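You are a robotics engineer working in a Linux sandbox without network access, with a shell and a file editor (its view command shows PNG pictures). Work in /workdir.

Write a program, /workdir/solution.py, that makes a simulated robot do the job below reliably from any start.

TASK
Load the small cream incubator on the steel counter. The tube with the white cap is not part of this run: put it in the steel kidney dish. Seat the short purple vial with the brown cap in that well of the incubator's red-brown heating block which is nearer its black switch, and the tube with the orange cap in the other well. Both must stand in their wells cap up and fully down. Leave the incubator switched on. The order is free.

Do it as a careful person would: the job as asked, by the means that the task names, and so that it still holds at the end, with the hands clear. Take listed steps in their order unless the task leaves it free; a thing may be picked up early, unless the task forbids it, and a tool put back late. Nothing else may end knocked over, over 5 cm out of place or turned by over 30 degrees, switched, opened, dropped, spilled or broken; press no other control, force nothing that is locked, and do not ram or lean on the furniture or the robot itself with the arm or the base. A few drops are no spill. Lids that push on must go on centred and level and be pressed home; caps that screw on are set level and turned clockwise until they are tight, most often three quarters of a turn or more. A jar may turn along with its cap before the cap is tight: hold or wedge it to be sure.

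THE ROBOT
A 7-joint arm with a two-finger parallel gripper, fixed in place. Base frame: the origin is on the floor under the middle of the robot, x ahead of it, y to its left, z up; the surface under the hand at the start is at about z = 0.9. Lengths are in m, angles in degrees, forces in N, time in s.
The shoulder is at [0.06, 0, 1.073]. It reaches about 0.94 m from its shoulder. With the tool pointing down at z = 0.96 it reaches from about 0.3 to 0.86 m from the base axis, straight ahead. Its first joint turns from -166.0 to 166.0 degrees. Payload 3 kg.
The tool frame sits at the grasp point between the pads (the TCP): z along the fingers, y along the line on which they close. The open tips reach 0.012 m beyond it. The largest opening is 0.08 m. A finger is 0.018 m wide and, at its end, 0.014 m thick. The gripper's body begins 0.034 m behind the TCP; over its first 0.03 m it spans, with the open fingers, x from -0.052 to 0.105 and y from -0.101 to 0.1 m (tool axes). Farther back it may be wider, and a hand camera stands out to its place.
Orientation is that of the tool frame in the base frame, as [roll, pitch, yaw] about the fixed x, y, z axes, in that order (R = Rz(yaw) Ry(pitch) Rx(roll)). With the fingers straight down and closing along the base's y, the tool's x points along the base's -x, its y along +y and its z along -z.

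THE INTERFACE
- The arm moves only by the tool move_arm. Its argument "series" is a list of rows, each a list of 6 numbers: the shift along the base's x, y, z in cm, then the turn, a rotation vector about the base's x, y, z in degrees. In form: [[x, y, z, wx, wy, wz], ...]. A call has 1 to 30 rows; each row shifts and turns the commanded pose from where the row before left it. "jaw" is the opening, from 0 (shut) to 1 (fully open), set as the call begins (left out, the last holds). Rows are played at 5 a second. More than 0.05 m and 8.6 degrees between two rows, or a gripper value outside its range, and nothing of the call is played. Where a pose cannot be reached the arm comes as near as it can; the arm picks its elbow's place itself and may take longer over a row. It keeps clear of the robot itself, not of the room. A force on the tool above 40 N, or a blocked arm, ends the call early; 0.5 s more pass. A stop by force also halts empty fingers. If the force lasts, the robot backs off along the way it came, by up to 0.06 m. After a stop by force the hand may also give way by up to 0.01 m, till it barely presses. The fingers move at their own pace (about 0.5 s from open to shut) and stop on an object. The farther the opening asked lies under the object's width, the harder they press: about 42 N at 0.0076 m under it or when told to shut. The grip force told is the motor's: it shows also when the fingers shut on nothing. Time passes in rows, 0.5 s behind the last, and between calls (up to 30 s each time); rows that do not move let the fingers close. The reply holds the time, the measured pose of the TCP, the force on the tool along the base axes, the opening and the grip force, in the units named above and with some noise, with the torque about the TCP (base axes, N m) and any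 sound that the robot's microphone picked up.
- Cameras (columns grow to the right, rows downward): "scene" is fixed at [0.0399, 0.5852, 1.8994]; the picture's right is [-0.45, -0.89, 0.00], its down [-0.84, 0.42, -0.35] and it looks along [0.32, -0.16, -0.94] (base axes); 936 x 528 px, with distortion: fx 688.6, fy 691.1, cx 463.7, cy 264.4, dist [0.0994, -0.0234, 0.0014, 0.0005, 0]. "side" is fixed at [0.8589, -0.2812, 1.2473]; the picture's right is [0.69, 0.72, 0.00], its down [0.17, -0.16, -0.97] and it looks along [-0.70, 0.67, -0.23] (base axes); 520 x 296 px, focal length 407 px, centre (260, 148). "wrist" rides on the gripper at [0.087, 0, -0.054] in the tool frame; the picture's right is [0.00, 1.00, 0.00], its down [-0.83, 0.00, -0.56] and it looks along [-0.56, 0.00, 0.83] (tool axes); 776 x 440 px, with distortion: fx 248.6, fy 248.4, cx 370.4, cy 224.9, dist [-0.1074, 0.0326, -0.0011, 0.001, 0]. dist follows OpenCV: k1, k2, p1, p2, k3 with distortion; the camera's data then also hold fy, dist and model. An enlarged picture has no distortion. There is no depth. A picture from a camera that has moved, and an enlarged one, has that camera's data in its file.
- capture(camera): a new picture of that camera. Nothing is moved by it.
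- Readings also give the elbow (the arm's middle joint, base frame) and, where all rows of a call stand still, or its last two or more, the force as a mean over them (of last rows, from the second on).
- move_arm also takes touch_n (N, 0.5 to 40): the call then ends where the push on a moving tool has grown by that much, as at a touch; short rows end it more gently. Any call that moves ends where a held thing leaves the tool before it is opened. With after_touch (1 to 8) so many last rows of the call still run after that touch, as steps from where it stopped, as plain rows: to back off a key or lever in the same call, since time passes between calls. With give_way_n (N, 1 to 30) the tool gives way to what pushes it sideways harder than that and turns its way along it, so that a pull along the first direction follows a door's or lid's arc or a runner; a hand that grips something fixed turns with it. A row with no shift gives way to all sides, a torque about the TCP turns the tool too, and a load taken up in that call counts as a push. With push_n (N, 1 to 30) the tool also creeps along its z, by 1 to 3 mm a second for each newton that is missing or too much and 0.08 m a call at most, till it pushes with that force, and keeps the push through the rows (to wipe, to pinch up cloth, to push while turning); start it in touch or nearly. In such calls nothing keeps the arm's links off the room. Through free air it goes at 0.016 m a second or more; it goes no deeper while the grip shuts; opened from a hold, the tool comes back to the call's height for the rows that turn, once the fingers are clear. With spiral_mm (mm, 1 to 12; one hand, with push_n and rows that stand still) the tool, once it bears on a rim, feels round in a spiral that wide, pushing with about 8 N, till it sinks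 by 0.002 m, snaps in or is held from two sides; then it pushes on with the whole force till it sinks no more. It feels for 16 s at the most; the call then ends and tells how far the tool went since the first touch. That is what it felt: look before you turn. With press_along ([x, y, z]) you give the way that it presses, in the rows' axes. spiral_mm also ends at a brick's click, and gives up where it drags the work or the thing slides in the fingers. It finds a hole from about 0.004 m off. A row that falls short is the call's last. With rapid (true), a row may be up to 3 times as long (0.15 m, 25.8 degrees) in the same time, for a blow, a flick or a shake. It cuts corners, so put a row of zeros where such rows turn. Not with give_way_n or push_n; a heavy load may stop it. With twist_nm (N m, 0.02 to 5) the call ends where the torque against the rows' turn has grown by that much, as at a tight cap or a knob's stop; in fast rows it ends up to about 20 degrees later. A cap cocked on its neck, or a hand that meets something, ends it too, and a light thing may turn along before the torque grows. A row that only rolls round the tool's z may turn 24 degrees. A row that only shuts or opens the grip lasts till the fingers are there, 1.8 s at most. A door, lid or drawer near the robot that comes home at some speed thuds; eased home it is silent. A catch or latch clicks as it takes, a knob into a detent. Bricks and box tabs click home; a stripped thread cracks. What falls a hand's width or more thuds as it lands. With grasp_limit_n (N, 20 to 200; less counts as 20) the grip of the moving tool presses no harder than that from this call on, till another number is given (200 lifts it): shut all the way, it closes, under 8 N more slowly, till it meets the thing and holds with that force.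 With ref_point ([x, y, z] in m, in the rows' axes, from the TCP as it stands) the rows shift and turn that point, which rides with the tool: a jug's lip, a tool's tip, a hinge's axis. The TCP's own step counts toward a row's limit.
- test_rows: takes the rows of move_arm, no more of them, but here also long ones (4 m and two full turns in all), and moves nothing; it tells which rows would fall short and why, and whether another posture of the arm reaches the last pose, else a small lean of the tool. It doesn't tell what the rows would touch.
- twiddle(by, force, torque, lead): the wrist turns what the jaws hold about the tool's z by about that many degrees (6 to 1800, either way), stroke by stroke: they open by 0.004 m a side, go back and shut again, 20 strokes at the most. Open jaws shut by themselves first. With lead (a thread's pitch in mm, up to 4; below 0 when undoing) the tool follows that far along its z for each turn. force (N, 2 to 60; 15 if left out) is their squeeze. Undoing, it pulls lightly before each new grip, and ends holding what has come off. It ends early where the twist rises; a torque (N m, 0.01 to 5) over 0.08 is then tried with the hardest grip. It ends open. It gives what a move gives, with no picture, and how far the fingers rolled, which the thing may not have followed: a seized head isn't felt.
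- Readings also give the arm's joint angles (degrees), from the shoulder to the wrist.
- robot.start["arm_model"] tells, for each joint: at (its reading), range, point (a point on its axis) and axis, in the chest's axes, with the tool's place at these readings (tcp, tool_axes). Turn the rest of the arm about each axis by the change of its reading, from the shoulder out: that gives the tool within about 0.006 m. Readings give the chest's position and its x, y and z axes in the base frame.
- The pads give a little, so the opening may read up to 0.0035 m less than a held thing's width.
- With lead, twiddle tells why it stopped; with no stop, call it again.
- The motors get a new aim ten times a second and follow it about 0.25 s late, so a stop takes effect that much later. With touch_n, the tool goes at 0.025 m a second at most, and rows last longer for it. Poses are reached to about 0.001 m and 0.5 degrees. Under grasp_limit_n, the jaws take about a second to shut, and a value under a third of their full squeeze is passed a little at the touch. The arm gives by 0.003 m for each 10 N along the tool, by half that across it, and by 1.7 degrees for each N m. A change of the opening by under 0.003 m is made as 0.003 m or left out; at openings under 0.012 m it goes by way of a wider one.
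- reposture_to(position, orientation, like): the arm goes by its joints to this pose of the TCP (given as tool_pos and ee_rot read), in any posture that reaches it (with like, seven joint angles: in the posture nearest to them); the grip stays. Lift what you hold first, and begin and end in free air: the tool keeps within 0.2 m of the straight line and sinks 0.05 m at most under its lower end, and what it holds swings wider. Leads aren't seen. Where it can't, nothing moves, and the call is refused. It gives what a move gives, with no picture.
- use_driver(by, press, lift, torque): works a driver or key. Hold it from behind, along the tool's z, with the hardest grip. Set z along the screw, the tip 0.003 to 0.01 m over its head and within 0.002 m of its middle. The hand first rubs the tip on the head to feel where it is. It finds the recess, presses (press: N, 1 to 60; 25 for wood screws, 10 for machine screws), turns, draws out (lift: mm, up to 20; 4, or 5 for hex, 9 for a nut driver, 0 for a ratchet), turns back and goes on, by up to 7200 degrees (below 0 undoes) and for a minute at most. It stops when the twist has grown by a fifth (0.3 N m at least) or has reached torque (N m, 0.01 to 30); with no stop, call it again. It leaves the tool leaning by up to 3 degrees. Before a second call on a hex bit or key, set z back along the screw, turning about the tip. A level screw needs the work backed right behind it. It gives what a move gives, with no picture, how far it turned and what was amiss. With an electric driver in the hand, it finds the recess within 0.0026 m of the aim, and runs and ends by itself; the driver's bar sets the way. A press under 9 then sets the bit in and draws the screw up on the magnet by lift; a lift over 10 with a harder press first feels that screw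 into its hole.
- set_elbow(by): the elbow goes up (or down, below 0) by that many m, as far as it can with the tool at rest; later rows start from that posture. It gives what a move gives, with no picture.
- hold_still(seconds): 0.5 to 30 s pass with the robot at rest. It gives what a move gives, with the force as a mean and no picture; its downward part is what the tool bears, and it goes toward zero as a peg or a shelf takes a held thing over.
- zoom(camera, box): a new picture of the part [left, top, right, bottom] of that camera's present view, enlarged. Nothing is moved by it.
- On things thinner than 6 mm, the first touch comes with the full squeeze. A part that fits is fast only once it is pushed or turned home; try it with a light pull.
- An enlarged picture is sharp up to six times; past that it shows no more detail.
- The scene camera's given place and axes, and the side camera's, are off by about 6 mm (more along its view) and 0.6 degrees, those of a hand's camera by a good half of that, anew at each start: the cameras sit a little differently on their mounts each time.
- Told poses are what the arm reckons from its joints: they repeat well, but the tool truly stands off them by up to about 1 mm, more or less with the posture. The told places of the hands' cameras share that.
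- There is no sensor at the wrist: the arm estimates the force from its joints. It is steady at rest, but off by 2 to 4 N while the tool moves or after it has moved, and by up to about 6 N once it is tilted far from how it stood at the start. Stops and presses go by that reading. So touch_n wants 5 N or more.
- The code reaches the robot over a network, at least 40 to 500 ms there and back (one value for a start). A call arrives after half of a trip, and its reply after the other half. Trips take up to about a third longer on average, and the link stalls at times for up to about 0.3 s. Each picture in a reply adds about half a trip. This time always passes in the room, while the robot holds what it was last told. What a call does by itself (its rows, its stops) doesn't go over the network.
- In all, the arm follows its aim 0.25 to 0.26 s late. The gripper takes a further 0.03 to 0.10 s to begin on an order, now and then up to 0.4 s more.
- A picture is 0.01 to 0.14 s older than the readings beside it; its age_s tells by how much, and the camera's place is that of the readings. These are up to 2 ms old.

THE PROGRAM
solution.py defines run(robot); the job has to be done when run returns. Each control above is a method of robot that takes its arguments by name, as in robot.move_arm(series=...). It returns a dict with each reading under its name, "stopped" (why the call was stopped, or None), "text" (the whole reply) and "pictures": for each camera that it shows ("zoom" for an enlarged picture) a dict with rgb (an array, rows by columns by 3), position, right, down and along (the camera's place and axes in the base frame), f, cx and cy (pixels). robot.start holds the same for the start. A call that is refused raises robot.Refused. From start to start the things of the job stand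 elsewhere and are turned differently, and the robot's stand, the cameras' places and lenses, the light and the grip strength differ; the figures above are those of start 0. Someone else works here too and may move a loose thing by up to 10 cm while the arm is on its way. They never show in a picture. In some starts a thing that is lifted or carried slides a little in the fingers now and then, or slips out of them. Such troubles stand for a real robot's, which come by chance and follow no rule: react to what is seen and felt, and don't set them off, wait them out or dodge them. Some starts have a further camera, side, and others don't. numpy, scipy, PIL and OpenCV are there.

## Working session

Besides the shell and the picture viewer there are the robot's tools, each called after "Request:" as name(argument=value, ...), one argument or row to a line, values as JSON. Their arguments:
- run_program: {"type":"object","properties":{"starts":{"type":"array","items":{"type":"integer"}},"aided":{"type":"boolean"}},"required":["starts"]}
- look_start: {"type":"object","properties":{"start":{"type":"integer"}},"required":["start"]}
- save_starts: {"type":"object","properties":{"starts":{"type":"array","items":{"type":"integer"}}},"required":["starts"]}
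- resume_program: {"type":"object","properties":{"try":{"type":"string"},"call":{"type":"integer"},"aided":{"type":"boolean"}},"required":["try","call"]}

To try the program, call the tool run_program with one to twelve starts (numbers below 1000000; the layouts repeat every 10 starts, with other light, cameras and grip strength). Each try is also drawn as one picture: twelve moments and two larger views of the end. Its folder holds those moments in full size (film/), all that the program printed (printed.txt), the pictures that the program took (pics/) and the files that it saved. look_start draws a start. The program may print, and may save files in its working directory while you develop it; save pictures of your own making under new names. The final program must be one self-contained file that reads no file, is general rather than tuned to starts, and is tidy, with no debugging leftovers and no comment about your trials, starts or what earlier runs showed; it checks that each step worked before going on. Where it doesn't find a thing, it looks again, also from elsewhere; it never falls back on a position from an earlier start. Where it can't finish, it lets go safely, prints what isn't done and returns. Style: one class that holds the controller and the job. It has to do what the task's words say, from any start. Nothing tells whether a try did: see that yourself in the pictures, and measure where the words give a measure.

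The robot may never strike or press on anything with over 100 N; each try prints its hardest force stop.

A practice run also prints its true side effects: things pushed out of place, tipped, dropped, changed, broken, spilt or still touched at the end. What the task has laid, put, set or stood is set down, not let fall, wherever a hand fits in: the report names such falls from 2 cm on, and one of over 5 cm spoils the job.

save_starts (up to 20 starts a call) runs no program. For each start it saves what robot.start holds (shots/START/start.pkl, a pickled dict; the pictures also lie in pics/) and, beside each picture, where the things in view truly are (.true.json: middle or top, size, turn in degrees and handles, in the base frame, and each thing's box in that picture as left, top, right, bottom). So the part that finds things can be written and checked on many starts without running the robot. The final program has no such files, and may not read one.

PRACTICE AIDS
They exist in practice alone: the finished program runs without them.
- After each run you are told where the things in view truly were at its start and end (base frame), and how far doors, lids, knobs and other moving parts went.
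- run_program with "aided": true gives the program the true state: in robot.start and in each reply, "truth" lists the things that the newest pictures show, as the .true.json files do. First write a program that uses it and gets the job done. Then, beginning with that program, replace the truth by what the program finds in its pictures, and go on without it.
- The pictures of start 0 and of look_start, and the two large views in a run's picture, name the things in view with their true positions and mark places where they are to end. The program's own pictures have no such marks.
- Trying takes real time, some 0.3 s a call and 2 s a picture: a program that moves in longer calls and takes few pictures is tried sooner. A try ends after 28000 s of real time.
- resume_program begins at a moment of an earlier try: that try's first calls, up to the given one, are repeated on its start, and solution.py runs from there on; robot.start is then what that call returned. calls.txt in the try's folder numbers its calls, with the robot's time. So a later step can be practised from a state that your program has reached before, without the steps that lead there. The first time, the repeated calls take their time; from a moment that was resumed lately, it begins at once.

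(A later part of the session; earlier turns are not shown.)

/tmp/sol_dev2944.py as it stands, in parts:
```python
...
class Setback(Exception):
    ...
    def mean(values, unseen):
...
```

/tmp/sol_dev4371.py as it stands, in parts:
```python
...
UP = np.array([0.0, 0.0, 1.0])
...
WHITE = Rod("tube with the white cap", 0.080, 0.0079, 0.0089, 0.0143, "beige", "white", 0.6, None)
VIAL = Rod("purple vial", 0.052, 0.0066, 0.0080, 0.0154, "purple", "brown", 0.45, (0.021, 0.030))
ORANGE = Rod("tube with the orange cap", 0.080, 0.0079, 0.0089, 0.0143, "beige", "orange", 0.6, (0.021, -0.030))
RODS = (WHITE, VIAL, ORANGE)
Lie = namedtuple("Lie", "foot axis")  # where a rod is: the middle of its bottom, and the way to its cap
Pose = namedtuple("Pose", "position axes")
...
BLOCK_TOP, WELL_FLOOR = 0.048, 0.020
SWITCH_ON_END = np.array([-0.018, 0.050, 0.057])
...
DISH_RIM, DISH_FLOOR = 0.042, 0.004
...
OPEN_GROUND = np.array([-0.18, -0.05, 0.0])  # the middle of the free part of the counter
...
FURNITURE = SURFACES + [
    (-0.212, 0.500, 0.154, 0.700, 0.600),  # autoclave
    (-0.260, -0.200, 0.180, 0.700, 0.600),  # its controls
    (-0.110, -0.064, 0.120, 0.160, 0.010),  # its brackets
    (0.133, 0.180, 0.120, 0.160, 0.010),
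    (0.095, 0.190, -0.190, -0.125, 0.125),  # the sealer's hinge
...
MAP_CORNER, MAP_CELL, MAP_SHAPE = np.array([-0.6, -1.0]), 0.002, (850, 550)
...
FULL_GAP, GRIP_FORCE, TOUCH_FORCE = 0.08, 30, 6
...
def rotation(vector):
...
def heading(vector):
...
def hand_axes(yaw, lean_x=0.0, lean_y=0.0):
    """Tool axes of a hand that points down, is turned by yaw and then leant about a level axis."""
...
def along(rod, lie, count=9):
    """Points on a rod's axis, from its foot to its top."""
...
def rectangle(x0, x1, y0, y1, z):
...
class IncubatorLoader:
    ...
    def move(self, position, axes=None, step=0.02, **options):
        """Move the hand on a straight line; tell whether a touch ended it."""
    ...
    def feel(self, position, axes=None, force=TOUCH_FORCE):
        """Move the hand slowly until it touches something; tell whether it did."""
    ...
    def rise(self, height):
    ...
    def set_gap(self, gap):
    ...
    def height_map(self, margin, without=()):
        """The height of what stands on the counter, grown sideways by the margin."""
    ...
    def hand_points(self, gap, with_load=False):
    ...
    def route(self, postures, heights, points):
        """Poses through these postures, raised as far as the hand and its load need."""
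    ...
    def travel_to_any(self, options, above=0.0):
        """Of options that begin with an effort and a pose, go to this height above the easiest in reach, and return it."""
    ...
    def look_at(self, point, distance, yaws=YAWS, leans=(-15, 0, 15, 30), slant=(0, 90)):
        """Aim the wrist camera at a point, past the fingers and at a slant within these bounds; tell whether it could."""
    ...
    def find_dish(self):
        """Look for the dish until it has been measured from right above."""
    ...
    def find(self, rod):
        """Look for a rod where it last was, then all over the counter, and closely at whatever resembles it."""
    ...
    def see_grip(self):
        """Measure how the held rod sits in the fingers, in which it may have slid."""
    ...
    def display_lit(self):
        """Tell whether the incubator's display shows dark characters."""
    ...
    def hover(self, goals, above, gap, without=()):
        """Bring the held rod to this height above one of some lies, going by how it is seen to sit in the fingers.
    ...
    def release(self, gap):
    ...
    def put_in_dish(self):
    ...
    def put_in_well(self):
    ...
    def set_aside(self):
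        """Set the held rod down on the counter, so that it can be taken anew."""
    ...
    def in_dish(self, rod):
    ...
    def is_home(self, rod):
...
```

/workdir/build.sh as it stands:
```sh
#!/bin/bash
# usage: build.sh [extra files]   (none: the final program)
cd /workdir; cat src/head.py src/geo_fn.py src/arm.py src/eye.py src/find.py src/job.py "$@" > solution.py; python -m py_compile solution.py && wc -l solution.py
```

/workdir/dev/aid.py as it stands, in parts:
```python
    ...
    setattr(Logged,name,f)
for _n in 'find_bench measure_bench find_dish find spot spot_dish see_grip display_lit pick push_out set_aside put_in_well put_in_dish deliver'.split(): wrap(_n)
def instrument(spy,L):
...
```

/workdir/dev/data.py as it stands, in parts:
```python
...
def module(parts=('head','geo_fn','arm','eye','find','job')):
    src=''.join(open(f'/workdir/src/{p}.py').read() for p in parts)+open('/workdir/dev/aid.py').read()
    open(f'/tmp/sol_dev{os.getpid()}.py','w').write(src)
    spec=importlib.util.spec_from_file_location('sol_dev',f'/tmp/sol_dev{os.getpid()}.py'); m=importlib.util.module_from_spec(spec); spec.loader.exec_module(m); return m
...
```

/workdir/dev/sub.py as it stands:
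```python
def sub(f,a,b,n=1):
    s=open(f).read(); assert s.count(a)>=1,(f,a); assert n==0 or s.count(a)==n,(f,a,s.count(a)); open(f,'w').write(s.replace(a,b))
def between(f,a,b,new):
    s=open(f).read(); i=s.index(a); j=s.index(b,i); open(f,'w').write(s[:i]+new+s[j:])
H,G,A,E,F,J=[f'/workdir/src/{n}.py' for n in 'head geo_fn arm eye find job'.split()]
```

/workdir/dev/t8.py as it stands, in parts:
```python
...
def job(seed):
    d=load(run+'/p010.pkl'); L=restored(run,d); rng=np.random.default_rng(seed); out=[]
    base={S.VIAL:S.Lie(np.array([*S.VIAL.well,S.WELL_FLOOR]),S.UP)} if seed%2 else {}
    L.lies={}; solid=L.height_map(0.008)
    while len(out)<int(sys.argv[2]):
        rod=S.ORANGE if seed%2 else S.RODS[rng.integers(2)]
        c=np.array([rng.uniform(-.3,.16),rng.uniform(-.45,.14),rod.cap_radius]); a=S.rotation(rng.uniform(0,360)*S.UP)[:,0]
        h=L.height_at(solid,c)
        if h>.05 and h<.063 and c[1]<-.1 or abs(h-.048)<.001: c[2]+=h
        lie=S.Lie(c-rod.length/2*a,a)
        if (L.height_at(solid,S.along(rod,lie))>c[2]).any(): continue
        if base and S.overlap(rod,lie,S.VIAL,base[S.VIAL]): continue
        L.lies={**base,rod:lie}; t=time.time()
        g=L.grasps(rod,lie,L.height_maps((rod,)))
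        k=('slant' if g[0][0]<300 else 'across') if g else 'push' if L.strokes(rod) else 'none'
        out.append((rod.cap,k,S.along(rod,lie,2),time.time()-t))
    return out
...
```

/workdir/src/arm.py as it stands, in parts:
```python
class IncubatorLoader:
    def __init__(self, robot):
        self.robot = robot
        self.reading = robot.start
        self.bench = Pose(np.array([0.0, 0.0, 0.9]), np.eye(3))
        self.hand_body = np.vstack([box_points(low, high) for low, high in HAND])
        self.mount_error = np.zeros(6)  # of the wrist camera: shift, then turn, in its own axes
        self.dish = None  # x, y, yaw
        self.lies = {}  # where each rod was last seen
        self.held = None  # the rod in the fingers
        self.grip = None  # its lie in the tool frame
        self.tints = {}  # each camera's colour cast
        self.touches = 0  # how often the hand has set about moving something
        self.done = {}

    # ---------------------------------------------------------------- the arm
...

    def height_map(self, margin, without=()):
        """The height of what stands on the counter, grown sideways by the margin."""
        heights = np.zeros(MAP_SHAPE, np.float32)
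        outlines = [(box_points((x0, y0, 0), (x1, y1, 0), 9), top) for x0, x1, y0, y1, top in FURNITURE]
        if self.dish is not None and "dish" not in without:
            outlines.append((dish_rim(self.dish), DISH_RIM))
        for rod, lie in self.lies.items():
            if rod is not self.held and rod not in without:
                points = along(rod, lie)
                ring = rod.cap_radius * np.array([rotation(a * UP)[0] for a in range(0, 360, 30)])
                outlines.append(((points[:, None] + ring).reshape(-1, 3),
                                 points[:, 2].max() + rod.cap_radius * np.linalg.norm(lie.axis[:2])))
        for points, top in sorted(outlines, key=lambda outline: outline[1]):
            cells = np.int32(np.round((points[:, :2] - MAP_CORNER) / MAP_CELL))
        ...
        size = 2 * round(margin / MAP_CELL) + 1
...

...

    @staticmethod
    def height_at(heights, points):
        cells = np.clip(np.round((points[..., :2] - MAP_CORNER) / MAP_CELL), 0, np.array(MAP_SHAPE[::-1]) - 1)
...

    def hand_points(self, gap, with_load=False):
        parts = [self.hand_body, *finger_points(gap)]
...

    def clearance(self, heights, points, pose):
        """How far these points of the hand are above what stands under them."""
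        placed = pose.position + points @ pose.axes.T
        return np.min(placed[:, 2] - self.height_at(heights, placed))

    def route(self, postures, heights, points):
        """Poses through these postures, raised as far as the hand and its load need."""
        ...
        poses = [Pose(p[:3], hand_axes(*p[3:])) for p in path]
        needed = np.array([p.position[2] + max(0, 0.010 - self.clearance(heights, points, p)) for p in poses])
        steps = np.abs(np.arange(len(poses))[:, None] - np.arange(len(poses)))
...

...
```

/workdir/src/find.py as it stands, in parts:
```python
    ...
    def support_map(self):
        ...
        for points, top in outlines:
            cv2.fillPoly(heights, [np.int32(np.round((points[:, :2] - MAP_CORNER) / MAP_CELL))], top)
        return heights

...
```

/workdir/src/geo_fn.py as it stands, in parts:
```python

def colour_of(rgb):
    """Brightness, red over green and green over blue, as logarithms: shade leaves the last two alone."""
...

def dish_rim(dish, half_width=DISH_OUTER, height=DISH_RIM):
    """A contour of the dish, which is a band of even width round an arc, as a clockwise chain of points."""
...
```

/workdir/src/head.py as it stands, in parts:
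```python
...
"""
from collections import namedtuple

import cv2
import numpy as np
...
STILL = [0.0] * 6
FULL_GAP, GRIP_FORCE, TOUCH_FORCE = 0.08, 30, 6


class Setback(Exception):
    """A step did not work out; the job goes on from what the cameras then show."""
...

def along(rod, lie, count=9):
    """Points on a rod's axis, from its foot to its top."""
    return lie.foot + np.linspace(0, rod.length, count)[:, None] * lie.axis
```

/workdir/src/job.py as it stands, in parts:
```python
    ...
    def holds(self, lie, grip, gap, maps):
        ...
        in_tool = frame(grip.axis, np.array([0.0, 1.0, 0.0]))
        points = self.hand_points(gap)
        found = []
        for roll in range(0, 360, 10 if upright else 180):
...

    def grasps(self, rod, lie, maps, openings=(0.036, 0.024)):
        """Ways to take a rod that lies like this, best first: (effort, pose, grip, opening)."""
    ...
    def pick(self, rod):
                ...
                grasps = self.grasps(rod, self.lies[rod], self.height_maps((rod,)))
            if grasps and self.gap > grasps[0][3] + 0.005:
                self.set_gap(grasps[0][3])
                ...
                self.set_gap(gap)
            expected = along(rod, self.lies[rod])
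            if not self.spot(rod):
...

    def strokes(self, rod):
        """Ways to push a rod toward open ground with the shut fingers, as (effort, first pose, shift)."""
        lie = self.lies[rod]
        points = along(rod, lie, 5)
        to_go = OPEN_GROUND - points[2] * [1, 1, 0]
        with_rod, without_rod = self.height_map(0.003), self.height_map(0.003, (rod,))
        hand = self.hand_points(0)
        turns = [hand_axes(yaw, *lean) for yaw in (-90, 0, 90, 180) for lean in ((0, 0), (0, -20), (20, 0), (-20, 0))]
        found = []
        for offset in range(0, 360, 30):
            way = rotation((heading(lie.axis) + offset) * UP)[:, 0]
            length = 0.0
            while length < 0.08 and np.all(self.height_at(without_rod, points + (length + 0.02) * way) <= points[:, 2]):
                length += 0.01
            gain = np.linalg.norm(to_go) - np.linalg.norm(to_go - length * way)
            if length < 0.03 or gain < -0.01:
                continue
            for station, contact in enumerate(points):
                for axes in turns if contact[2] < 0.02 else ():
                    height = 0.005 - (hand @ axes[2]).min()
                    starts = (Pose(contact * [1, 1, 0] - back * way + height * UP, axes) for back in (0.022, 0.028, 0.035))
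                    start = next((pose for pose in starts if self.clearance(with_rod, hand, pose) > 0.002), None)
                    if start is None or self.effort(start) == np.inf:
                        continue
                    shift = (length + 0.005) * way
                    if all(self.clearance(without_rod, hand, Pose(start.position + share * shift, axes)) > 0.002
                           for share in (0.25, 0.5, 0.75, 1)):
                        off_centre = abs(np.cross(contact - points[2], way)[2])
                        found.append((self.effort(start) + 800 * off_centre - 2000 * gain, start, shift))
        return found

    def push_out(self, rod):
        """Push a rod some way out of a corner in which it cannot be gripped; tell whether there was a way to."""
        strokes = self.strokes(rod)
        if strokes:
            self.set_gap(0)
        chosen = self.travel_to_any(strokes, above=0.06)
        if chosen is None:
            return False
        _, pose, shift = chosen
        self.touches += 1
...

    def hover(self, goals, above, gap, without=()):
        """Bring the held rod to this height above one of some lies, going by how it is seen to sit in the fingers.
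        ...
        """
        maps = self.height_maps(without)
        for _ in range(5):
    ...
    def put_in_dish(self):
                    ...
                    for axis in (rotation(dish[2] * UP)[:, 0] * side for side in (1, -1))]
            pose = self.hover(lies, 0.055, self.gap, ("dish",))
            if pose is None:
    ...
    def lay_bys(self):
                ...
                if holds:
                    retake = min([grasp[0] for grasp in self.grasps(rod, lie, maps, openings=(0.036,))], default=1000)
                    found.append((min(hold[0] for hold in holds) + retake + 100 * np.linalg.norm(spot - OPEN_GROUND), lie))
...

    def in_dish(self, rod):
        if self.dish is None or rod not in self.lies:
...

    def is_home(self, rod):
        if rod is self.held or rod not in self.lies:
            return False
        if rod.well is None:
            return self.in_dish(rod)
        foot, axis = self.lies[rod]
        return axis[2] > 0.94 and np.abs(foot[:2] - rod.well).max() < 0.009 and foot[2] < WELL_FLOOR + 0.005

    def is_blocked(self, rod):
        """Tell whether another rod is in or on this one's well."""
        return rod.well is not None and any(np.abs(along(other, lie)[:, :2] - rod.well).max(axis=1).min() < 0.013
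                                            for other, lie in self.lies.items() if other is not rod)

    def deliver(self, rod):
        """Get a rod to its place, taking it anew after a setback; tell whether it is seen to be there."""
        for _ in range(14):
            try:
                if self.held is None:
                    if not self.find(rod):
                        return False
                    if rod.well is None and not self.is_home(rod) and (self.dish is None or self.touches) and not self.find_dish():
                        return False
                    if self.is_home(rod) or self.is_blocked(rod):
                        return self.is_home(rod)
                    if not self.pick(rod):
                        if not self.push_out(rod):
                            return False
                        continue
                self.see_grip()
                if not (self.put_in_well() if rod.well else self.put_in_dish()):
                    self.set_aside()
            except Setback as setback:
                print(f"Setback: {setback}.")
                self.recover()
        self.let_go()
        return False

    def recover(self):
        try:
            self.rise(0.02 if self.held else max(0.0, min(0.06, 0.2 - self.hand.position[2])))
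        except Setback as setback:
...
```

```bash
cd /workdir && rm -rf src_012 && cp -r src src_012 && cd dev && cat > e5.py <<'EOF'
from sub import *
sub(H,'FULL_GAP, GRIP_FORCE, TOUCH_FORCE = 0.08, 30, 6','FULL_GAP = 0.08\nGRIP_FORCE, TOUCH_FORCE, DRAG_FORCE = 30, 6, 5')
sub(H,'def colour_of' if False else 'class Setback','class Setback')
s=open(H).read()+open(G).read()
F0=H if 'def along(' in open(H).read() else G
sub(F0,'''    return lie.foot + np.linspace(0, rod.length, count)[:, None] * lie.axis
''','''    return lie.foot + np.linspace(0, rod.length, count)[:, None] * lie.axis


def side_grip(station, pitch, skew=0):
    """The lie in the tool frame of a rod that is taken this far from its foot, with the fingers just off the ground."""
    axis = rotation([0, -pitch, 0])[:, 0]
    down = np.sign(axis[0]) * np.cross(axis, [0, 1, 0])
    axis = rotation(skew * down) @ axis
    return Lie((0.012 * down[2] + 0.009 * abs(down[0]) - 0.0065) * down - station * axis, axis)
''')
between(A,'    def height_map(self','    @staticmethod\n    def height_at','''    def height_map(self, margin, without=None):
        """The height of what stands on the counter, leaving out one rod, grown sideways by the margin."""
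        outlines = [(to_cells(rectangle(*box)), box[4]) for box in FURNITURE]
        if self.dish is not None:
            outlines.append((to_cells(dish_rim(self.dish)), DISH_RIM))
        for rod, lie in self.lies.items():
            if rod not in (self.held, without):
                points = along(rod, lie)
                ring = rod.cap_radius * np.array([rotation(a * UP)[0] for a in range(0, 360, 30)])
                outlines.append((cv2.convexHull(to_cells(np.vstack(points[:, None] + ring))),
                                 points[:, 2].max() + rod.cap_radius * np.linalg.norm(lie.axis[:2])))
        heights = np.zeros(MAP_SHAPE, np.float32)
        for cells, top in sorted(outlines, key=lambda outline: outline[1]):
            cv2.fillPoly(heights, [cells], float(top))
        size = 2 * round(margin / MAP_CELL) + 1
        return cv2.dilate(heights, cv2.getStructuringElement(cv2.MORPH_ELLIPSE, (size, size)))

    def height_maps(self, without=None):
        return [self.height_map(margin, without) for margin in (0.002, 0.006, 0.012)]

    def over_dish(self, point):
        if self.dish is None:
            return False
        return cv2.pointPolygonTest(np.float32(dish_rim(self.dish)[:, :2]), point[:2].tolist(), False) > 0

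''')
between(A,'    @staticmethod\n    def height_at','    def hand_points','')
between(A,'    def clearance(self','    def route(self','')
for f in (A,E,F,J):
    t=open(f).read().replace('self.height_at(','height_at(').replace('self.clearance(','clearance('); open(f,'w').write(t)
sub(G,'def dish_rim(','''def to_cells(points):
    """The column and row of a height map in which each point lies."""
    return np.int32(np.clip(np.round((points[..., :2] - MAP_CORNER) / MAP_CELL), 0, np.array(MAP_SHAPE[::-1]) - 1))


def height_at(heights, points):
    cells = to_cells(points)
    return heights[cells[..., 1], cells[..., 0]]


def clearance(heights, points, pose):
    """How far these points of the hand are above what stands under them."""
    points = pose.position + points @ pose.axes.T
    return np.min(points[:, 2] - height_at(heights, points))


def dish_rim(''')
sub(F,'[np.int32(np.round((points[:, :2] - MAP_CORNER) / MAP_CELL))]','[to_cells(points)]')
sub(J,'''        points = self.hand_points(gap)
        found = []''','''        points = self.hand_body if self.over_dish(lie.foot + 0.03 * lie.axis) else self.hand_points(gap)
        found = []''')
between(J,'    def grasps(self','            if grasps and self.gap','''    def grasps(self, rod, lie, maps):
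        """Ways to take a rod that let it go straight to its place: (effort, pose, grip, opening)."""
        endwise = Lie(np.array([0, 0, rod.length - 0.006]), -UP)
        aslant = side_grip(rod.length - (0.006 if rod is VIAL else 0.026), 225)
        if lie.axis[2] > 0.8:
            grips = [(endwise, 0), (aslant, 100)] if rod.well else [(aslant, 0)]
        else:
            grips = [(aslant, 0)] if rod.well else [(side_grip(rod.length / 2, pitch), 0) for pitch in (0, 180)]
        openings = (0.021,) if self.over_dish(along(rod, lie).mean(0)) else (0.036, 0.024)
        return [(effort + penalty + 5000 * (openings[0] - gap), pose, grip, gap)
                for grip, penalty in grips for gap in openings for effort, pose in self.holds(lie, grip, gap, maps)]

    def makeshift_grasps(self, rod, lie, maps):
        """Further ways to take a rod, good enough to carry it into the open. Skewed fingers turn it as they close."""
        if self.over_dish(along(rod, lie).mean(0)):
            approaches = [(0, 0.021, 0)]
        else:
            approaches = [(0, 0.036, 0), (0, 0.024, 60), (30, 0.040, 90), (-30, 0.040, 90)]
        found = []
        for share, side, pitch in product((0.15, 0.3, 0.5, 0.7, 0.85), (0, 180), (-40, -20, 0, 20, 40)):
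            grip = side_grip(share * rod.length, side + pitch)
            for skew, gap, penalty in approaches:
                holds = self.holds(lie, side_grip(share * rod.length, side + pitch, skew), gap, maps)
                found += [(effort + penalty + 100 * abs(share - 0.5), pose, grip, gap) for effort, pose in holds]
        return found

    def approach(self, rod):
        """Bring the open fingers over a rod; give the grasp that is to follow, or None if there is none."""
        maps = self.height_maps(rod)
        for ways in (self.grasps, self.makeshift_grasps):
            grasps = ways(rod, self.lies[rod], maps)
            if grasps and self.gap > 0.042:
                self.set_gap(0.036)
            chosen = self.travel_to_any(grasps, above=0.055)
            if chosen:
                if abs(self.gap - chosen[3]) > 0.002:
                    self.set_gap(chosen[3])
                return chosen
        return None

    def pick(self, rod):
        """Take a rod, looking at it again from right above until it is where the hand expects it.

        Tells whether the hand could get at it.
        """
        for tolerance in (0.002, 0.002, 0.003, 0.004, 0.006):
''')
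between(J,'            if grasps and self.gap > grasps[0]','            expected = along(rod, self.lies[rod])','''            chosen = self.approach(rod)
            if chosen is None:
                return False
            _, pose, grip, gap = chosen
''')
between(J,'    def strokes(self','    def hover(self','''    def strokes(self, rod):
        """Ways to move a rod toward open ground with the shut fingers: (effort, first pose, shift, dragging).

        The fingers push it from behind, or bear on it and drag it lengthwise. It stays on the surface that bears it.
        """
        points, hand = along(rod, self.lies[rod], 5), self.hand_points(0)
        with_rod, without_rod = self.height_map(0.003), self.height_map(0.003, rod)
        to_go = (OPEN_GROUND - points[2]) * [1, 1, 0]
        turns = [hand_axes(yaw, *lean) for yaw in (-90, 0, 90, 180) for lean in ((0, 0), (0, -20), (20, 0), (-20, 0))]
        lowest = points[:, 2].min()
        found = []
        for offset in range(0, 360, 30):
            way = rotation((heading(self.lies[rod].axis) + offset) * UP)[:, 0]
            under = height_at(without_rod, points + np.arange(0.02, 0.1, 0.01)[:, None, None] * way)
            length = 0.01 * np.cumprod(np.all(under <= points[:, 2], axis=1) & (under[:, 2] > lowest - 0.02)).sum()
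            gain = np.linalg.norm(to_go) - np.linalg.norm(to_go - length * way)
            if length < 0.02 or gain < -0.01:
                continue
            for contact, axes in product(points[points[:, 2] < lowest + 0.012], turns):
                tip = contact - (hand @ axes[2]).min() * UP
                starts = [(tip - back * way - (rod.radius - 0.004) * UP, with_rod) for back in (0.022, 0.028, 0.035)]
                starts += [(tip + rod.radius * UP, without_rod)] * (offset % 180 == 0)
                for start, heights in starts:
                    dragging = heights is without_rod
                    effort = self.effort(Pose(start, axes))
                    if effort < np.inf and all(
                            clearance(without_rod if share else heights, hand, Pose(start + share * length * way, axes)) > 0.001
                            for share in (0, 0.25, 0.5, 0.75, 1)):
                        off_centre = np.linalg.norm(contact - points[2] if dragging else np.cross(contact - points[2], way))
                        found.append((effort + 40 * dragging + 800 * off_centre - 2000 * gain, Pose(start, axes), length * way, dragging))
                        break
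        return found

    def work_free(self, rod):
        """Move a rod some way out of a corner in which it cannot be gripped; tell whether there was a way to."""
        strokes = self.strokes(rod)
        if strokes:
            self.set_gap(0)
        chosen = self.travel_to_any(strokes, above=0.05)
        if chosen is None:
            return False
        _, (position, axes), shift, dragging = chosen
        self.touches += 1
        self.move(position + 0.025 * UP, axes)
        if dragging:
            self.feel(position - 0.004 * UP, axes)
            self.move(self.hand.position + shift, axes, step=0.006, push_n=DRAG_FORCE)
        elif not self.feel(position, axes):
            self.feel(position + shift, axes)
        foot, axis = self.lies[rod]
        self.lies[rod] = Lie(foot + (self.hand.position - position) * [0.8, 0.8, 0], axis)
        self.rise(0.06)
        return True

''')
sub(J,'def hover(self, goals, above, gap, without=()):','def hover(self, goals, above, gap):')
sub(J,'maps = self.height_maps(without)','maps = self.height_maps()')
sub(J,'self.hover(lies, 0.055, self.gap, ("dish",))','self.hover(lies, 0.055, self.gap)')
sub(J,'self.grasps(rod, lie, maps, openings=(0.036,))','self.grasps(rod, lie, maps)')
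s=open(J).read(); i=s.index('    def in_dish(self')
open(J,'w').write(s[:i]+'''    def is_home(self, rod):
        if rod.well is None:
            return all(point[2] < DISH_RIM and self.over_dish(point) for point in along(rod, self.lies[rod], 3))
        foot, axis = self.lies[rod]
        return axis[2] > 0.94 and np.abs(foot[:2] - rod.well).max() < 0.009 and foot[2] < WELL_FLOOR + 0.005

    def is_blocked(self, rod):
        """Tell whether another rod is in or on this one's well."""
        return rod.well is not None and any(np.abs(along(other, lie)[:, :2] - rod.well).max(axis=1).min() < 0.013
                                            for other, lie in self.lies.items() if other is not rod)

    def deliver(self, rod):
        """Take a rod to its place or, if it lies or is held badly, a step nearer to it.

        Gives True if it is seen to be there, False if nothing can be done, and None if it needs another look.
        """
        if self.held is None:
            if not self.find(rod):
                return False
            if rod.well is None and (self.dish is None or self.touches) and not self.find_dish():
                return False
            if self.is_home(rod) or self.is_blocked(rod):
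                return self.is_home(rod)
            if not self.pick(rod):
                return None if self.work_free(rod) else False
        self.see_grip()
        if not (self.put_in_well() if rod.well else self.put_in_dish()):
            self.set_aside()
        return None

    def switch_on(self):
        """Press the rocker's I end until the display shows a reading; tell whether it does."""
        for force in (12, 16, 22, 28):
            if self.display_lit():
                return True
            self.set_gap(0)
            poses = [Pose(SWITCH_ON_END + 0.012 * UP, hand_axes(yaw)) for yaw in (90, 75, 105)]
            chosen = self.travel_to_any(list(enumerate(poses)), above=0.018)
            if chosen is None or self.hand.position[2] > SWITCH_ON_END[2] + 0.05:
                return False
            position, axes = chosen[1]
            self.touches += 1
            self.move(position + 0.014 * UP, axes)
            self.feel(position - 0.012 * UP, axes, force)
            self.rise(0.03)
        return self.display_lit()

    def survey(self):
        """Find all loose things before the hand goes down among them; tell whether all were found."""
        return all([self.find_dish(), *(rod in self.lies or self.find(rod) for rod in RODS)])

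    def let_go(self):
        """Put down what is still in the fingers: on a free patch if possible, else right under the hand."""
        try:
            if self.held:
                self.set_aside()
        except Setback:
            if self.held:
                self.feel(self.hand.position * [1, 1, 0])
                self.release(self.gap + 0.006)
        return True

    def withdraw(self):
        return self.look_at(np.array([-0.1, -0.1, 0.0]), 0.36)

    def persist(self, tries, step, *arguments):
        """Repeat a step until it tells whether it has succeeded. After a setback, first lift the hand clear."""
        lift = False
        for _ in range(tries):
            try:
                if lift:
                    lift = False
                    self.rise(0.02 if self.held else np.clip(0.2 - self.hand.position[2], 0, 0.06))
                outcome = step(*arguments)
                if outcome is not None:
                    return outcome
            except (Setback, self.robot.Refused) as setback:
                print(f"Setback: {setback}")
                lift = True
        return False

    def run(self):
        """Go through the steps until a whole round finds nothing more that it can do; then say what is left."""
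        steps = {
            "putting the tube with the white cap in the dish": (self.deliver, WHITE),
            "switching the incubator on": (self.switch_on,),
            "seating the purple vial": (self.deliver, VIAL),
            "seating the tube with the orange cap": (self.deliver, ORANGE),
        }
        done = dict.fromkeys(steps, False)
        if self.persist(3, self.find_bench):
            self.persist(3, self.survey)
            for _ in range(4):
                touches = self.touches
                for name, step in steps.items():
                    done[name] = self.persist(16, *step)
                    self.persist(3, self.let_go)
                if self.touches == touches:
                    break
            self.persist(3, self.withdraw)
        else:
            print("The incubator was not found.")
        for name in steps:
            print(f"{'Done' if done[name] else 'Not done'}: {name}.")


def run(robot):
    IncubatorLoader(robot).run()
''')
sub(A,'        self.done = {}\n','')
sub(H,'from collections import namedtuple\n','from collections import namedtuple\nfrom itertools import product\n')
sub('/workdir/dev/aid.py','push_out','work_free')
t=open('/workdir/dev/t8.py').read().replace('L.height_at','S.height_at').replace("""g=L.grasps(rod,lie,L.height_maps((rod,)))
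        k=('slant' if g[0][0]<300 else 'across') if g else 'push' if L.strokes(rod) else 'none'""","""maps=L.height_maps(rod)
        k='slant' if L.grasps(rod,lie,maps) else 'across' if L.makeshift_grasps(rod,lie,maps) else 'push' if L.strokes(rod) else 'none'""").replace("if h>.05 and h<.063 and c[1]<-.1 or","if abs(h-.042)<.001 and c[0]>-.06 and c[1]<-.18 or")
open('/workdir/dev/t8.py','w').write(t)
EOF
python e5.py && cd .. && ./build.sh && export OMP_NUM_THREADS=1 OPENBLAS_NUM_THREADS=1 && cd dev && time python t8.py 012_start23 110
```

```text
1241 solution.py
[-0.65 -0.27  0.18]
Counter({('orange', 'across'): 150, ('brown', 'across'): 88, ('white', 'slant'): 55, ('orange', 'slant'): 38, ('orange', 'none'): 23, ('brown', 'slant'): 22, ('white', 'across'): 21, ('brown', 'push'): 11, ('brown', 'none'): 10, ('orange', 'push'): 9, ('white', 'push'): 7, ('white', 'none'): 6}) 0.9759678840637207
real	0m55.236s
user	1m38.704s
sys	0m0.425s
```

View /workdir/v/a.png

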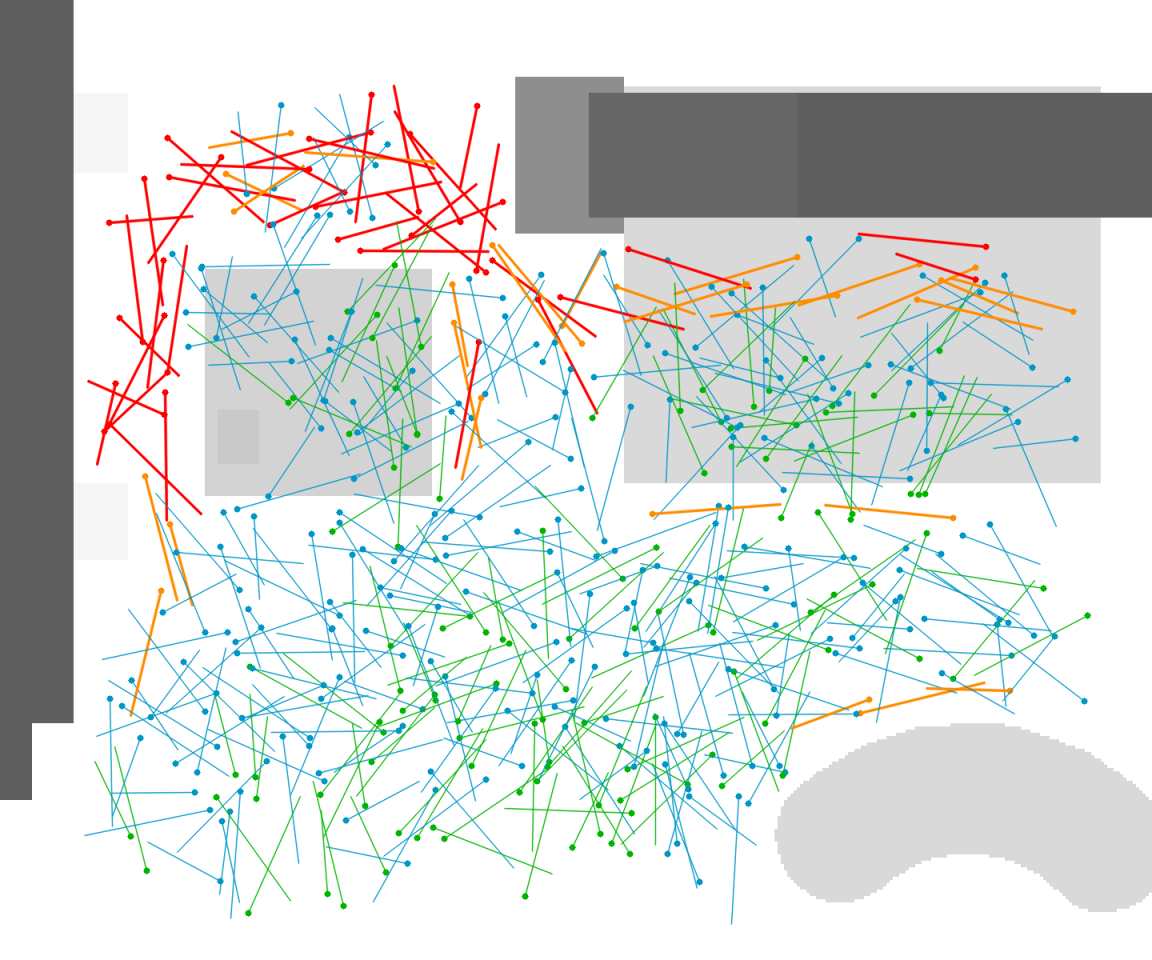

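Request:
run_program(
  starts=[30,31,32,33],
)

```text
start 30: the program ran to its end; ended at 239 s after 145 calls; force stops 0; side effects: none; picture: runs/015_start30/film.png
truly, at the start (base frame, m): counterweight tube middle [0.283, 0.672, 0.956], turned -135.0 degrees; kidney dish middle [0.391, 0.233, 0.921], turned 178.0 degrees; spore test vial middle [0.298, 0.53, 0.926], turned 121.0 degrees; incubator left well top [0.269, 0.694, 0.92], turned -45.0 degrees; cell fluid tube middle [0.141, 0.438, 0.908], turned -45.0 degrees; incubator right well top [0.312, 0.651, 0.92], turned -45.0 degrees; incubator switch middle [0.217, 0.669, 0.953], turned to -12.0 degrees (shut -12.0, open 12.0); autoclave program dial middle [-0.032, 0.654, 1.155], turned to 0.0 degrees (shut 0.0, open 140.0); autoclave start key middle [-0.019, 0.65, 1.065], slid to -0.0 (shut 0.0, open 0.003); autoclave lock lever middle [-0.114, 0.704, 1.115], turned to 0.0 degrees (shut 0.0, open 90.0); autoclave stop key middle [-0.019, 0.65, 1.03], slid to -0.0 (shut 0.0, open 0.003); autoclave switch middle [-0.02, 0.649, 0.971], turned to 12.0 degrees (shut -12.0, open 12.0)
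truly, at the end (base frame, m): counterweight tube middle [0.393, 0.249, 0.912], turned -93.0 degrees; kidney dish middle [0.391, 0.234, 0.921], turned 178.0 degrees; spore test vial middle [0.27, 0.694, 0.946], turned 139.0 degrees; incubator left well top [0.269, 0.694, 0.92], turned -45.0 degrees; cell fluid tube middle [0.311, 0.649, 0.96], turned 175.0 degrees; incubator right well top [0.312, 0.651, 0.92], turned -45.0 degrees; incubator switch middle [0.217, 0.67, 0.953], turned to 12.0 degrees (shut -12.0, open 12.0); spore incubator middle [0.276, 0.658, 0.924], turned -45.0 degrees; sealing time slider middle [0.472, 0.642, 1.008], slid to 0.012 (shut 0.0, open 0.024); autoclave program dial middle [-0.032, 0.654, 1.155], turned to 0.0 degrees (shut 0.0, open 140.0); autoclave start key middle [-0.019, 0.65, 1.065], slid to -0.0 (shut 0.0, open 0.003); autoclave stop key middle [-0.019, 0.65, 1.03], slid to -0.0 (shut 0.0, open 0.003); sealer arm middle [0.614, 0.517, 1.048], turned to -24.0 degrees (shut -24.0, open 0.0); autoclave switch middle [-0.02, 0.649, 0.971], turned to 12.0 degrees (shut -12.0, open 12.0); heat sealer middle [0.539, 0.483, 0.95], turned -45.0 degrees; autoclave lock lever middle [-0.114, 0.704, 1.115], turned to 0.0 degrees (shut 0.0, open 90.0)
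truly, parts that move: incubator switch turns from -12 (shut) to 12 (open) degrees: -12 at the start, -12 to 12 on the way, 12 at the end; autoclave program dial turns from 0 (shut) to 140 (open) degrees: 0 at the start, 0 to 0 on the way, 0 at the end; autoclave start key slides from 0 (shut) to 3 (open) mm: -0 at the start, -0 to -0 on the way, -0 at the end; autoclave lock lever turns from 0 (shut) to 90 (open) degrees: 0 at the start, 0 to 0 on the way, 0 at the end; autoclave stop key slides from 0 (shut) to 3 (open) mm: -0 at the start, -0 to -0 on the way, -0 at the end; autoclave switch turns from -12 (shut) to 12 (open) degrees: 12 at the start, 12 to 12 on the way, 12 at the end; sealing time slider slides from 0 (shut) to 24 (open) mm: 12 at the start, 12 to 12 on the way, 12 at the end; autoclave door turns from 0 (shut) to 105 (open) degrees: 0 at the start, 0 to 0 on the way, 0 at the end
Done: putting the tube with the white cap in the dish.
Done: switching the incubator on.
Done: seating the purple vial.
Done: seating the tube with the orange cap.

start 31: the program ran to its end; ended at 287 s after 186 calls; force stops 0; side effects: none; picture: runs/015_start31/film.png
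truly, at the start (base frame, m): counterweight tube middle [0.248, 0.637, 0.956], turned -135.0 degrees; kidney dish middle [0.375, 0.173, 0.921], turned -161.0 degrees; spore test vial middle [0.141, 0.288, 0.926], turned 25.0 degrees; incubator left well top [0.234, 0.658, 0.92], turned -45.0 degrees; cell fluid tube middle [0.106, 0.403, 0.908], turned -45.0 degrees; incubator right well top [0.276, 0.616, 0.92], turned -45.0 degrees; incubator switch middle [0.181, 0.634, 0.953], turned to -12.0 degrees (shut -12.0, open 12.0); sealer arm middle [0.579, 0.482, 1.048], turned to -24.0 degrees (shut -24.0, open 0.0)
truly, at the end (base frame, m): counterweight tube middle [0.369, 0.185, 0.912], turned 109.0 degrees; kidney dish middle [0.375, 0.173, 0.921], turned -161.0 degrees; spore test vial middle [0.234, 0.659, 0.946], turned 37.0 degrees; incubator left well top [0.234, 0.658, 0.92], turned -45.0 degrees; cell fluid tube middle [0.276, 0.613, 0.96], turned 175.0 degrees; incubator right well top [0.276, 0.616, 0.92], turned -45.0 degrees; incubator switch middle [0.182, 0.634, 0.953], turned to 12.0 degrees (shut -12.0, open 12.0); spore incubator middle [0.24, 0.622, 0.924], turned -45.0 degrees; sealing time slider middle [0.437, 0.607, 1.008], slid to 0.012 (shut 0.0, open 0.024); autoclave program dial middle [-0.068, 0.618, 1.155], turned to 0.0 degrees (shut 0.0, open 140.0); autoclave start key middle [-0.054, 0.615, 1.065], slid to -0.0 (shut 0.0, open 0.003); autoclave stop key middle [-0.054, 0.615, 1.03], slid to -0.0 (shut 0.0, open 0.003); sealer arm middle [0.579, 0.482, 1.048], turned to -24.0 degrees (shut -24.0, open 0.0); autoclave switch middle [-0.055, 0.613, 0.971], turned to 12.0 degrees (shut -12.0, open 12.0); heat sealer middle [0.504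, 0.447, 0.95], turned -45.0 degrees; autoclave lock lever middle [-0.149, 0.668, 1.115], turned to 0.0 degrees (shut 0.0, open 90.0)
truly, parts that move: incubator switch turns from -12 (shut) to 12 (open) degrees: -12 at the start, -12 to 12 on the way, 12 at the end; sealer arm turns from -24 (shut) to 0 (open) degrees: -24 at the start, -24 to -24 on the way, -24 at the end; sealing time slider slides from 0 (shut) to 24 (open) mm: 12 at the start, 12 to 12 on the way, 12 at the end; autoclave program dial turns from 0 (shut) to 140 (open) degrees: 0 at the start, 0 to 0 on the way, 0 at the end; autoclave lock lever turns from 0 (shut) to 90 (open) degrees: 0 at the start, 0 to 0 on the way, 0 at the end; dryer door turns from 0 (shut) to 105 (open) degrees: 0 at the start, 0 to 0 on the way, 0 at the end; autoclave start key slides from 0 (shut) to 3 (open) mm: -0 at the start, -0 to -0 on the way, -0 at the end; autoclave stop key slides from 0 (shut) to 3 (open) mm: -0 at the start, -0 to -0 on the way, -0 at the end
Setback: the tube with the white cap is no longer where it was
Setback: the purple vial slipped out of the fingers
Done: putting the tube with the white cap in the dish.
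Done: switching the incubator on.
Done: seating the purple vial.
Done: seating the tube with the orange cap.

start 32: the program ran to its end; ended at 243 s after 173 calls; force stops 0; side effects: none; picture: runs/015_start32/film.png
truly, at the start (base frame, m): counterweight tube middle [0.626, 0.375, 0.956], turned -180.0 degrees; kidney dish middle [0.397, 0.074, 0.921], turned -11.0 degrees; spore test vial middle [0.34, 0.197, 0.926], turned 93.0 degrees; incubator left well top [0.631, 0.4, 0.92], turned -90.0 degrees; cell fluid tube middle [0.36, 0.31, 0.908], turned -90.0 degrees; incubator right well top [0.631, 0.34, 0.92], turned -90.0 degrees; incubator switch middle [0.576, 0.42, 0.953], turned to -12.0 degrees (shut -12.0, open 12.0); autoclave program dial middle [0.389, 0.585, 1.155], turned to 0.0 degrees (shut 0.0, open 140.0); autoclave start key middle [0.396, 0.573, 1.065], slid to -0.0 (shut 0.0, open 0.003); autoclave stop key middle [0.396, 0.573, 1.03], slid to -0.0 (shut 0.0, open 0.003); autoclave switch middle [0.395, 0.573, 0.971], turned to 12.0 degrees (shut -12.0, open 12.0); spore incubator middle [0.61, 0.37, 0.924], turned -90.0 degrees
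truly, at the end (base frame, m): counterweight tube middle [0.394, 0.058, 0.912], turned 80.0 degrees; kidney dish middle [0.397, 0.073, 0.921], turned -10.0 degrees; spore test vial middle [0.631, 0.4, 0.946], turned 113.0 degrees; incubator left well top [0.631, 0.4, 0.92], turned -90.0 degrees; cell fluid tube middle [0.63, 0.338, 0.96], turned 139.0 degrees; incubator right well top [0.631, 0.34, 0.92], turned -90.0 degrees; incubator switch middle [0.578, 0.42, 0.953], turned to 12.0 degrees (shut -12.0, open 12.0); sealing time slider middle [0.738, 0.22, 1.008], slid to 0.012 (shut 0.0, open 0.024); spore incubator middle [0.61, 0.37, 0.924], turned -90.0 degrees; autoclave program dial middle [0.389, 0.585, 1.155], turned to 0.0 degrees (shut 0.0, open 140.0); sealer arm middle [0.75, 0.031, 1.048], turned to -24.0 degrees (shut -24.0, open 0.0); autoclave start key middle [0.396, 0.573, 1.065], slid to -0.0 (shut 0.0, open 0.003); heat sealer middle [0.673, 0.06, 0.95], turned -90.0 degrees
truly, parts that move: incubator switch turns from -12 (shut) to 12 (open) degrees: -12 at the start, -12 to 12 on the way, 12 at the end; autoclave program dial turns from 0 (shut) to 140 (open) degrees: 0 at the start, 0 to 0 on the way, 0 at the end; autoclave start key slides from 0 (shut) to 3 (open) mm: -0 at the start, -0 to -0 on the way, -0 at the end; autoclave stop key slides from 0 (shut) to 3 (open) mm: -0 at the start, -0 to -0 on the way, -0 at the end; autoclave switch turns from -12 (shut) to 12 (open) degrees: 12 at the start, 12 to 12 on the way, 12 at the end; sealing time slider slides from 0 (shut) to 24 (open) mm: 12 at the start, 12 to 12 on the way, 12 at the end; sealer arm turns from -24 (shut) to 0 (open) degrees: -24 at the start, -24 to -24 on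 the way, -24 at the end; autoclave lock lever turns from 0 (shut) to 90 (open) degrees: 0 at the start, 0 to 0 on the way, 0 at the end
Setback: the tube with the orange cap is no longer where it was
Done: putting the tube with the white cap in the dish.
Done: switching the incubator on.
Done: seating the purple vial.
Done: seating the tube with the orange cap.

start 33: the program ran to its end; ended at 279 s after 179 calls; force stops 0; side effects: none; picture: runs/015_start33/film.png
truly, at the start (base frame, m): counterweight tube middle [0.726, 0.275, 0.956], turned -180.0 degrees; kidney dish middle [0.44, -0.141, 0.921], turned 88.0 degrees; spore test vial middle [0.416, 0.177, 0.926], turned 39.0 degrees; incubator left well top [0.731, 0.3, 0.92], turned -90.0 degrees; cell fluid tube middle [0.46, 0.21, 0.908], turned -90.0 degrees; incubator right well top [0.731, 0.24, 0.92], turned -90.0 degrees; incubator switch middle [0.677, 0.32, 0.953], turned to -12.0 degrees (shut -12.0, open 12.0); sealer arm middle [0.85, -0.069, 1.048], turned to -24.0 degrees (shut -24.0, open 0.0)
truly, at the end (base frame, m): counterweight tube middle [0.457, -0.142, 0.912], turned 178.0 degrees; kidney dish middle [0.441, -0.141, 0.921], turned 88.0 degrees; spore test vial middle [0.732, 0.3, 0.946], turned 58.0 degrees; incubator left well top [0.731, 0.3, 0.92], turned -90.0 degrees; cell fluid tube middle [0.73, 0.239, 0.96], turned 130.0 degrees; incubator right well top [0.731, 0.24, 0.92], turned -90.0 degrees; incubator switch middle [0.678, 0.32, 0.953], turned to 12.0 degrees (shut -12.0, open 12.0); sealing time slider middle [0.838, 0.12, 1.008], slid to 0.012 (shut 0.0, open 0.024); spore incubator middle [0.71, 0.27, 0.924], turned -90.0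 degrees; autoclave program dial middle [0.489, 0.485, 1.155], turned to 0.0 degrees (shut 0.0, open 140.0); autoclave start key middle [0.497, 0.473, 1.065], slid to -0.0 (shut 0.0, open 0.003); autoclave stop key middle [0.497, 0.473, 1.03], slid to -0.0 (shut 0.0, open 0.003); sealer arm middle [0.85, -0.069, 1.048], turned to -24.0 degrees (shut -24.0, open 0.0); autoclave switch middle [0.495, 0.473, 0.971], turned to 12.0 degrees (shut -12.0, open 12.0); heat sealer middle [0.772, -0.04, 0.95], turned -90.0 degrees; autoclave lock lever middle [0.467, 0.578, 1.115], turned to 0.0 degrees (shut 0.0, open 90.0)
truly, parts that move: incubator switch turns from -12 (shut) to 12 (open) degrees: -12 at the start, -12 to 12 on the way, 12 at the end; sealer arm turns from -24 (shut) to 0 (open) degrees: -24 at the start, -24 to -24 on the way, -24 at the end; sealing time slider slides from 0 (shut) to 24 (open) mm: 12 at the start, 12 to 12 on the way, 12 at the end; autoclave program dial turns from 0 (shut) to 140 (open) degrees: 0 at the start, 0 to 0 on the way, 0 at the end; autoclave start key slides from 0 (shut) to 3 (open) mm: -0 at the start, -0 to -0 on the way, -0 at the end; autoclave stop key slides from 0 (shut) to 3 (open) mm: -0 at the start, -0 to -0 on the way, -0 at the end; autoclave switch turns from -12 (shut) to 12 (open) degrees: 12 at the start, 12 to 12 on the way, 12 at the end; autoclave lock lever turns from 0 (shut) to 90 (open) degrees: 0 at the start, 0 to 0 on the way, 0 at the end
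Setback: the fingers did not close on the tube with the orange cap
Done: putting the tube with the white cap in the dish.
Done: switching the incubator on.
Done: seating the purple vial.
Done: seating the tube with the orange cap.
```

View /workdir/runs/015_start33/film.png

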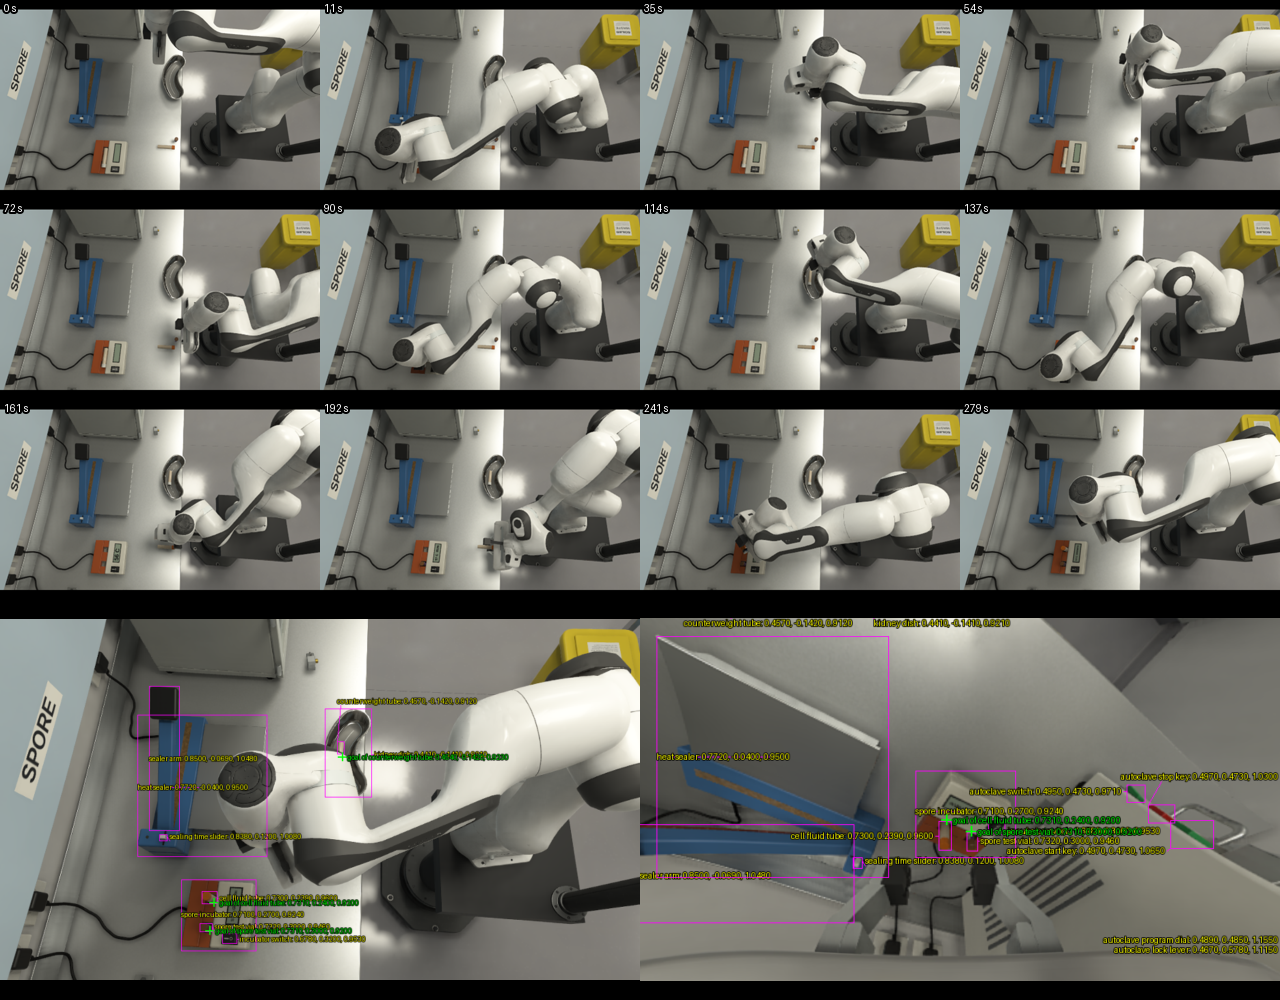

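```bash
cd /workdir && ls runs/015_start33 runs/015_start33/pics | head -80; cat runs/015_start33/calls.txt | cut -c1-170 | sed -n 100,150p
```

```text
runs/015_start33:
calls.txt
film
film.png
pics
printed.txt
solution.py

runs/015_start33/pics:
000_scene.json
000_scene.png
000_side.json
000_side.png
000_wrist.json
000_wrist.png
001_scene.json
001_scene.png
006_zoom.json
006_zoom.png
010_zoom.json
010_zoom.png
014_zoom.json
014_zoom.png
019_zoom.json
019_zoom.png
024_zoom.json
024_zoom.png
028_zoom.json
028_zoom.png
034_zoom.json
034_zoom.png
038_zoom.json
038_zoom.png
042_zoom.json
042_zoom.png
046_zoom.json
046_zoom.png
051_zoom.json
051_zoom.png
055_zoom.json
055_zoom.png
058_zoom.json
058_zoom.png
063_zoom.json
063_zoom.png
070_zoom.json
070_zoom.png
076_zoom.json
076_zoom.png
082_zoom.json
082_zoom.png
083_wrist.json
083_wrist.png
093_zoom.json
093_zoom.png
096_zoom.json
096_zoom.png
103_zoom.json
103_zoom.png
113_zoom.json
113_zoom.png
120_zoom.json
120_zoom.png
125_zoom.json
125_zoom.png
130_zoom.json
130_zoom.png
135_zoom.json
135_zoom.png
143_zoom.json
143_zoom.png
149_zoom.json
149_zoom.png
155_zoom.json
155_zoom.png
166_zoom.json
166_zoom.png
171_zoom.json
171_zoom.png
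176_zoom.json
100 153.1 s move_arm
101 153.3 s zoom
102 154.7 s move_arm
103 157.6 s move_arm
104 159.0 s move_arm
105 160.1 s move_arm
106 160.3 s zoom
107 161.2 s test_rows
108 163.8 s move_arm
109 166.3 s move_arm
110 166.6 s zoom
111 168.1 s move_arm
112 173.0 s move_arm
113 174.3 s move_arm
114 175.7 s move_arm
115 176.0 s test_rows
116 177.8 s move_arm
117 178.0 s zoom
118 180.0 s test_rows
119 182.3 s move_arm
120 184.4 s move_arm
121 186.0 s set_elbow
122 186.2 s zoom
123 187.4 s test_rows
124 189.8 s move_arm
125 192.1 s move_arm
126 193.4 s move_arm
127 193.7 s zoom
128 195.0 s move_arm
129 198.2 s move_arm
130 199.5 s move_arm
131 200.9 s move_arm
132 202.4 s move_arm
133 202.7 s test_rows
134 205.1 s move_arm
135 207.4 s move_arm
136 208.9 s set_elbow
137 209.2 s zoom
138 210.5 s test_rows
139 212.8 s move_arm
140 215.3 s move_arm
141 215.5 s zoom
142 216.9 s move_arm
143 219.9 s move_arm
144 221.2 s move_arm
145 222.4 s move_arm
146 222.6 s zoom
147 223.5 s test_rows
148 226.5 s move_arm
149 229.2 s move_arm
150 232.0 s move_arm
```

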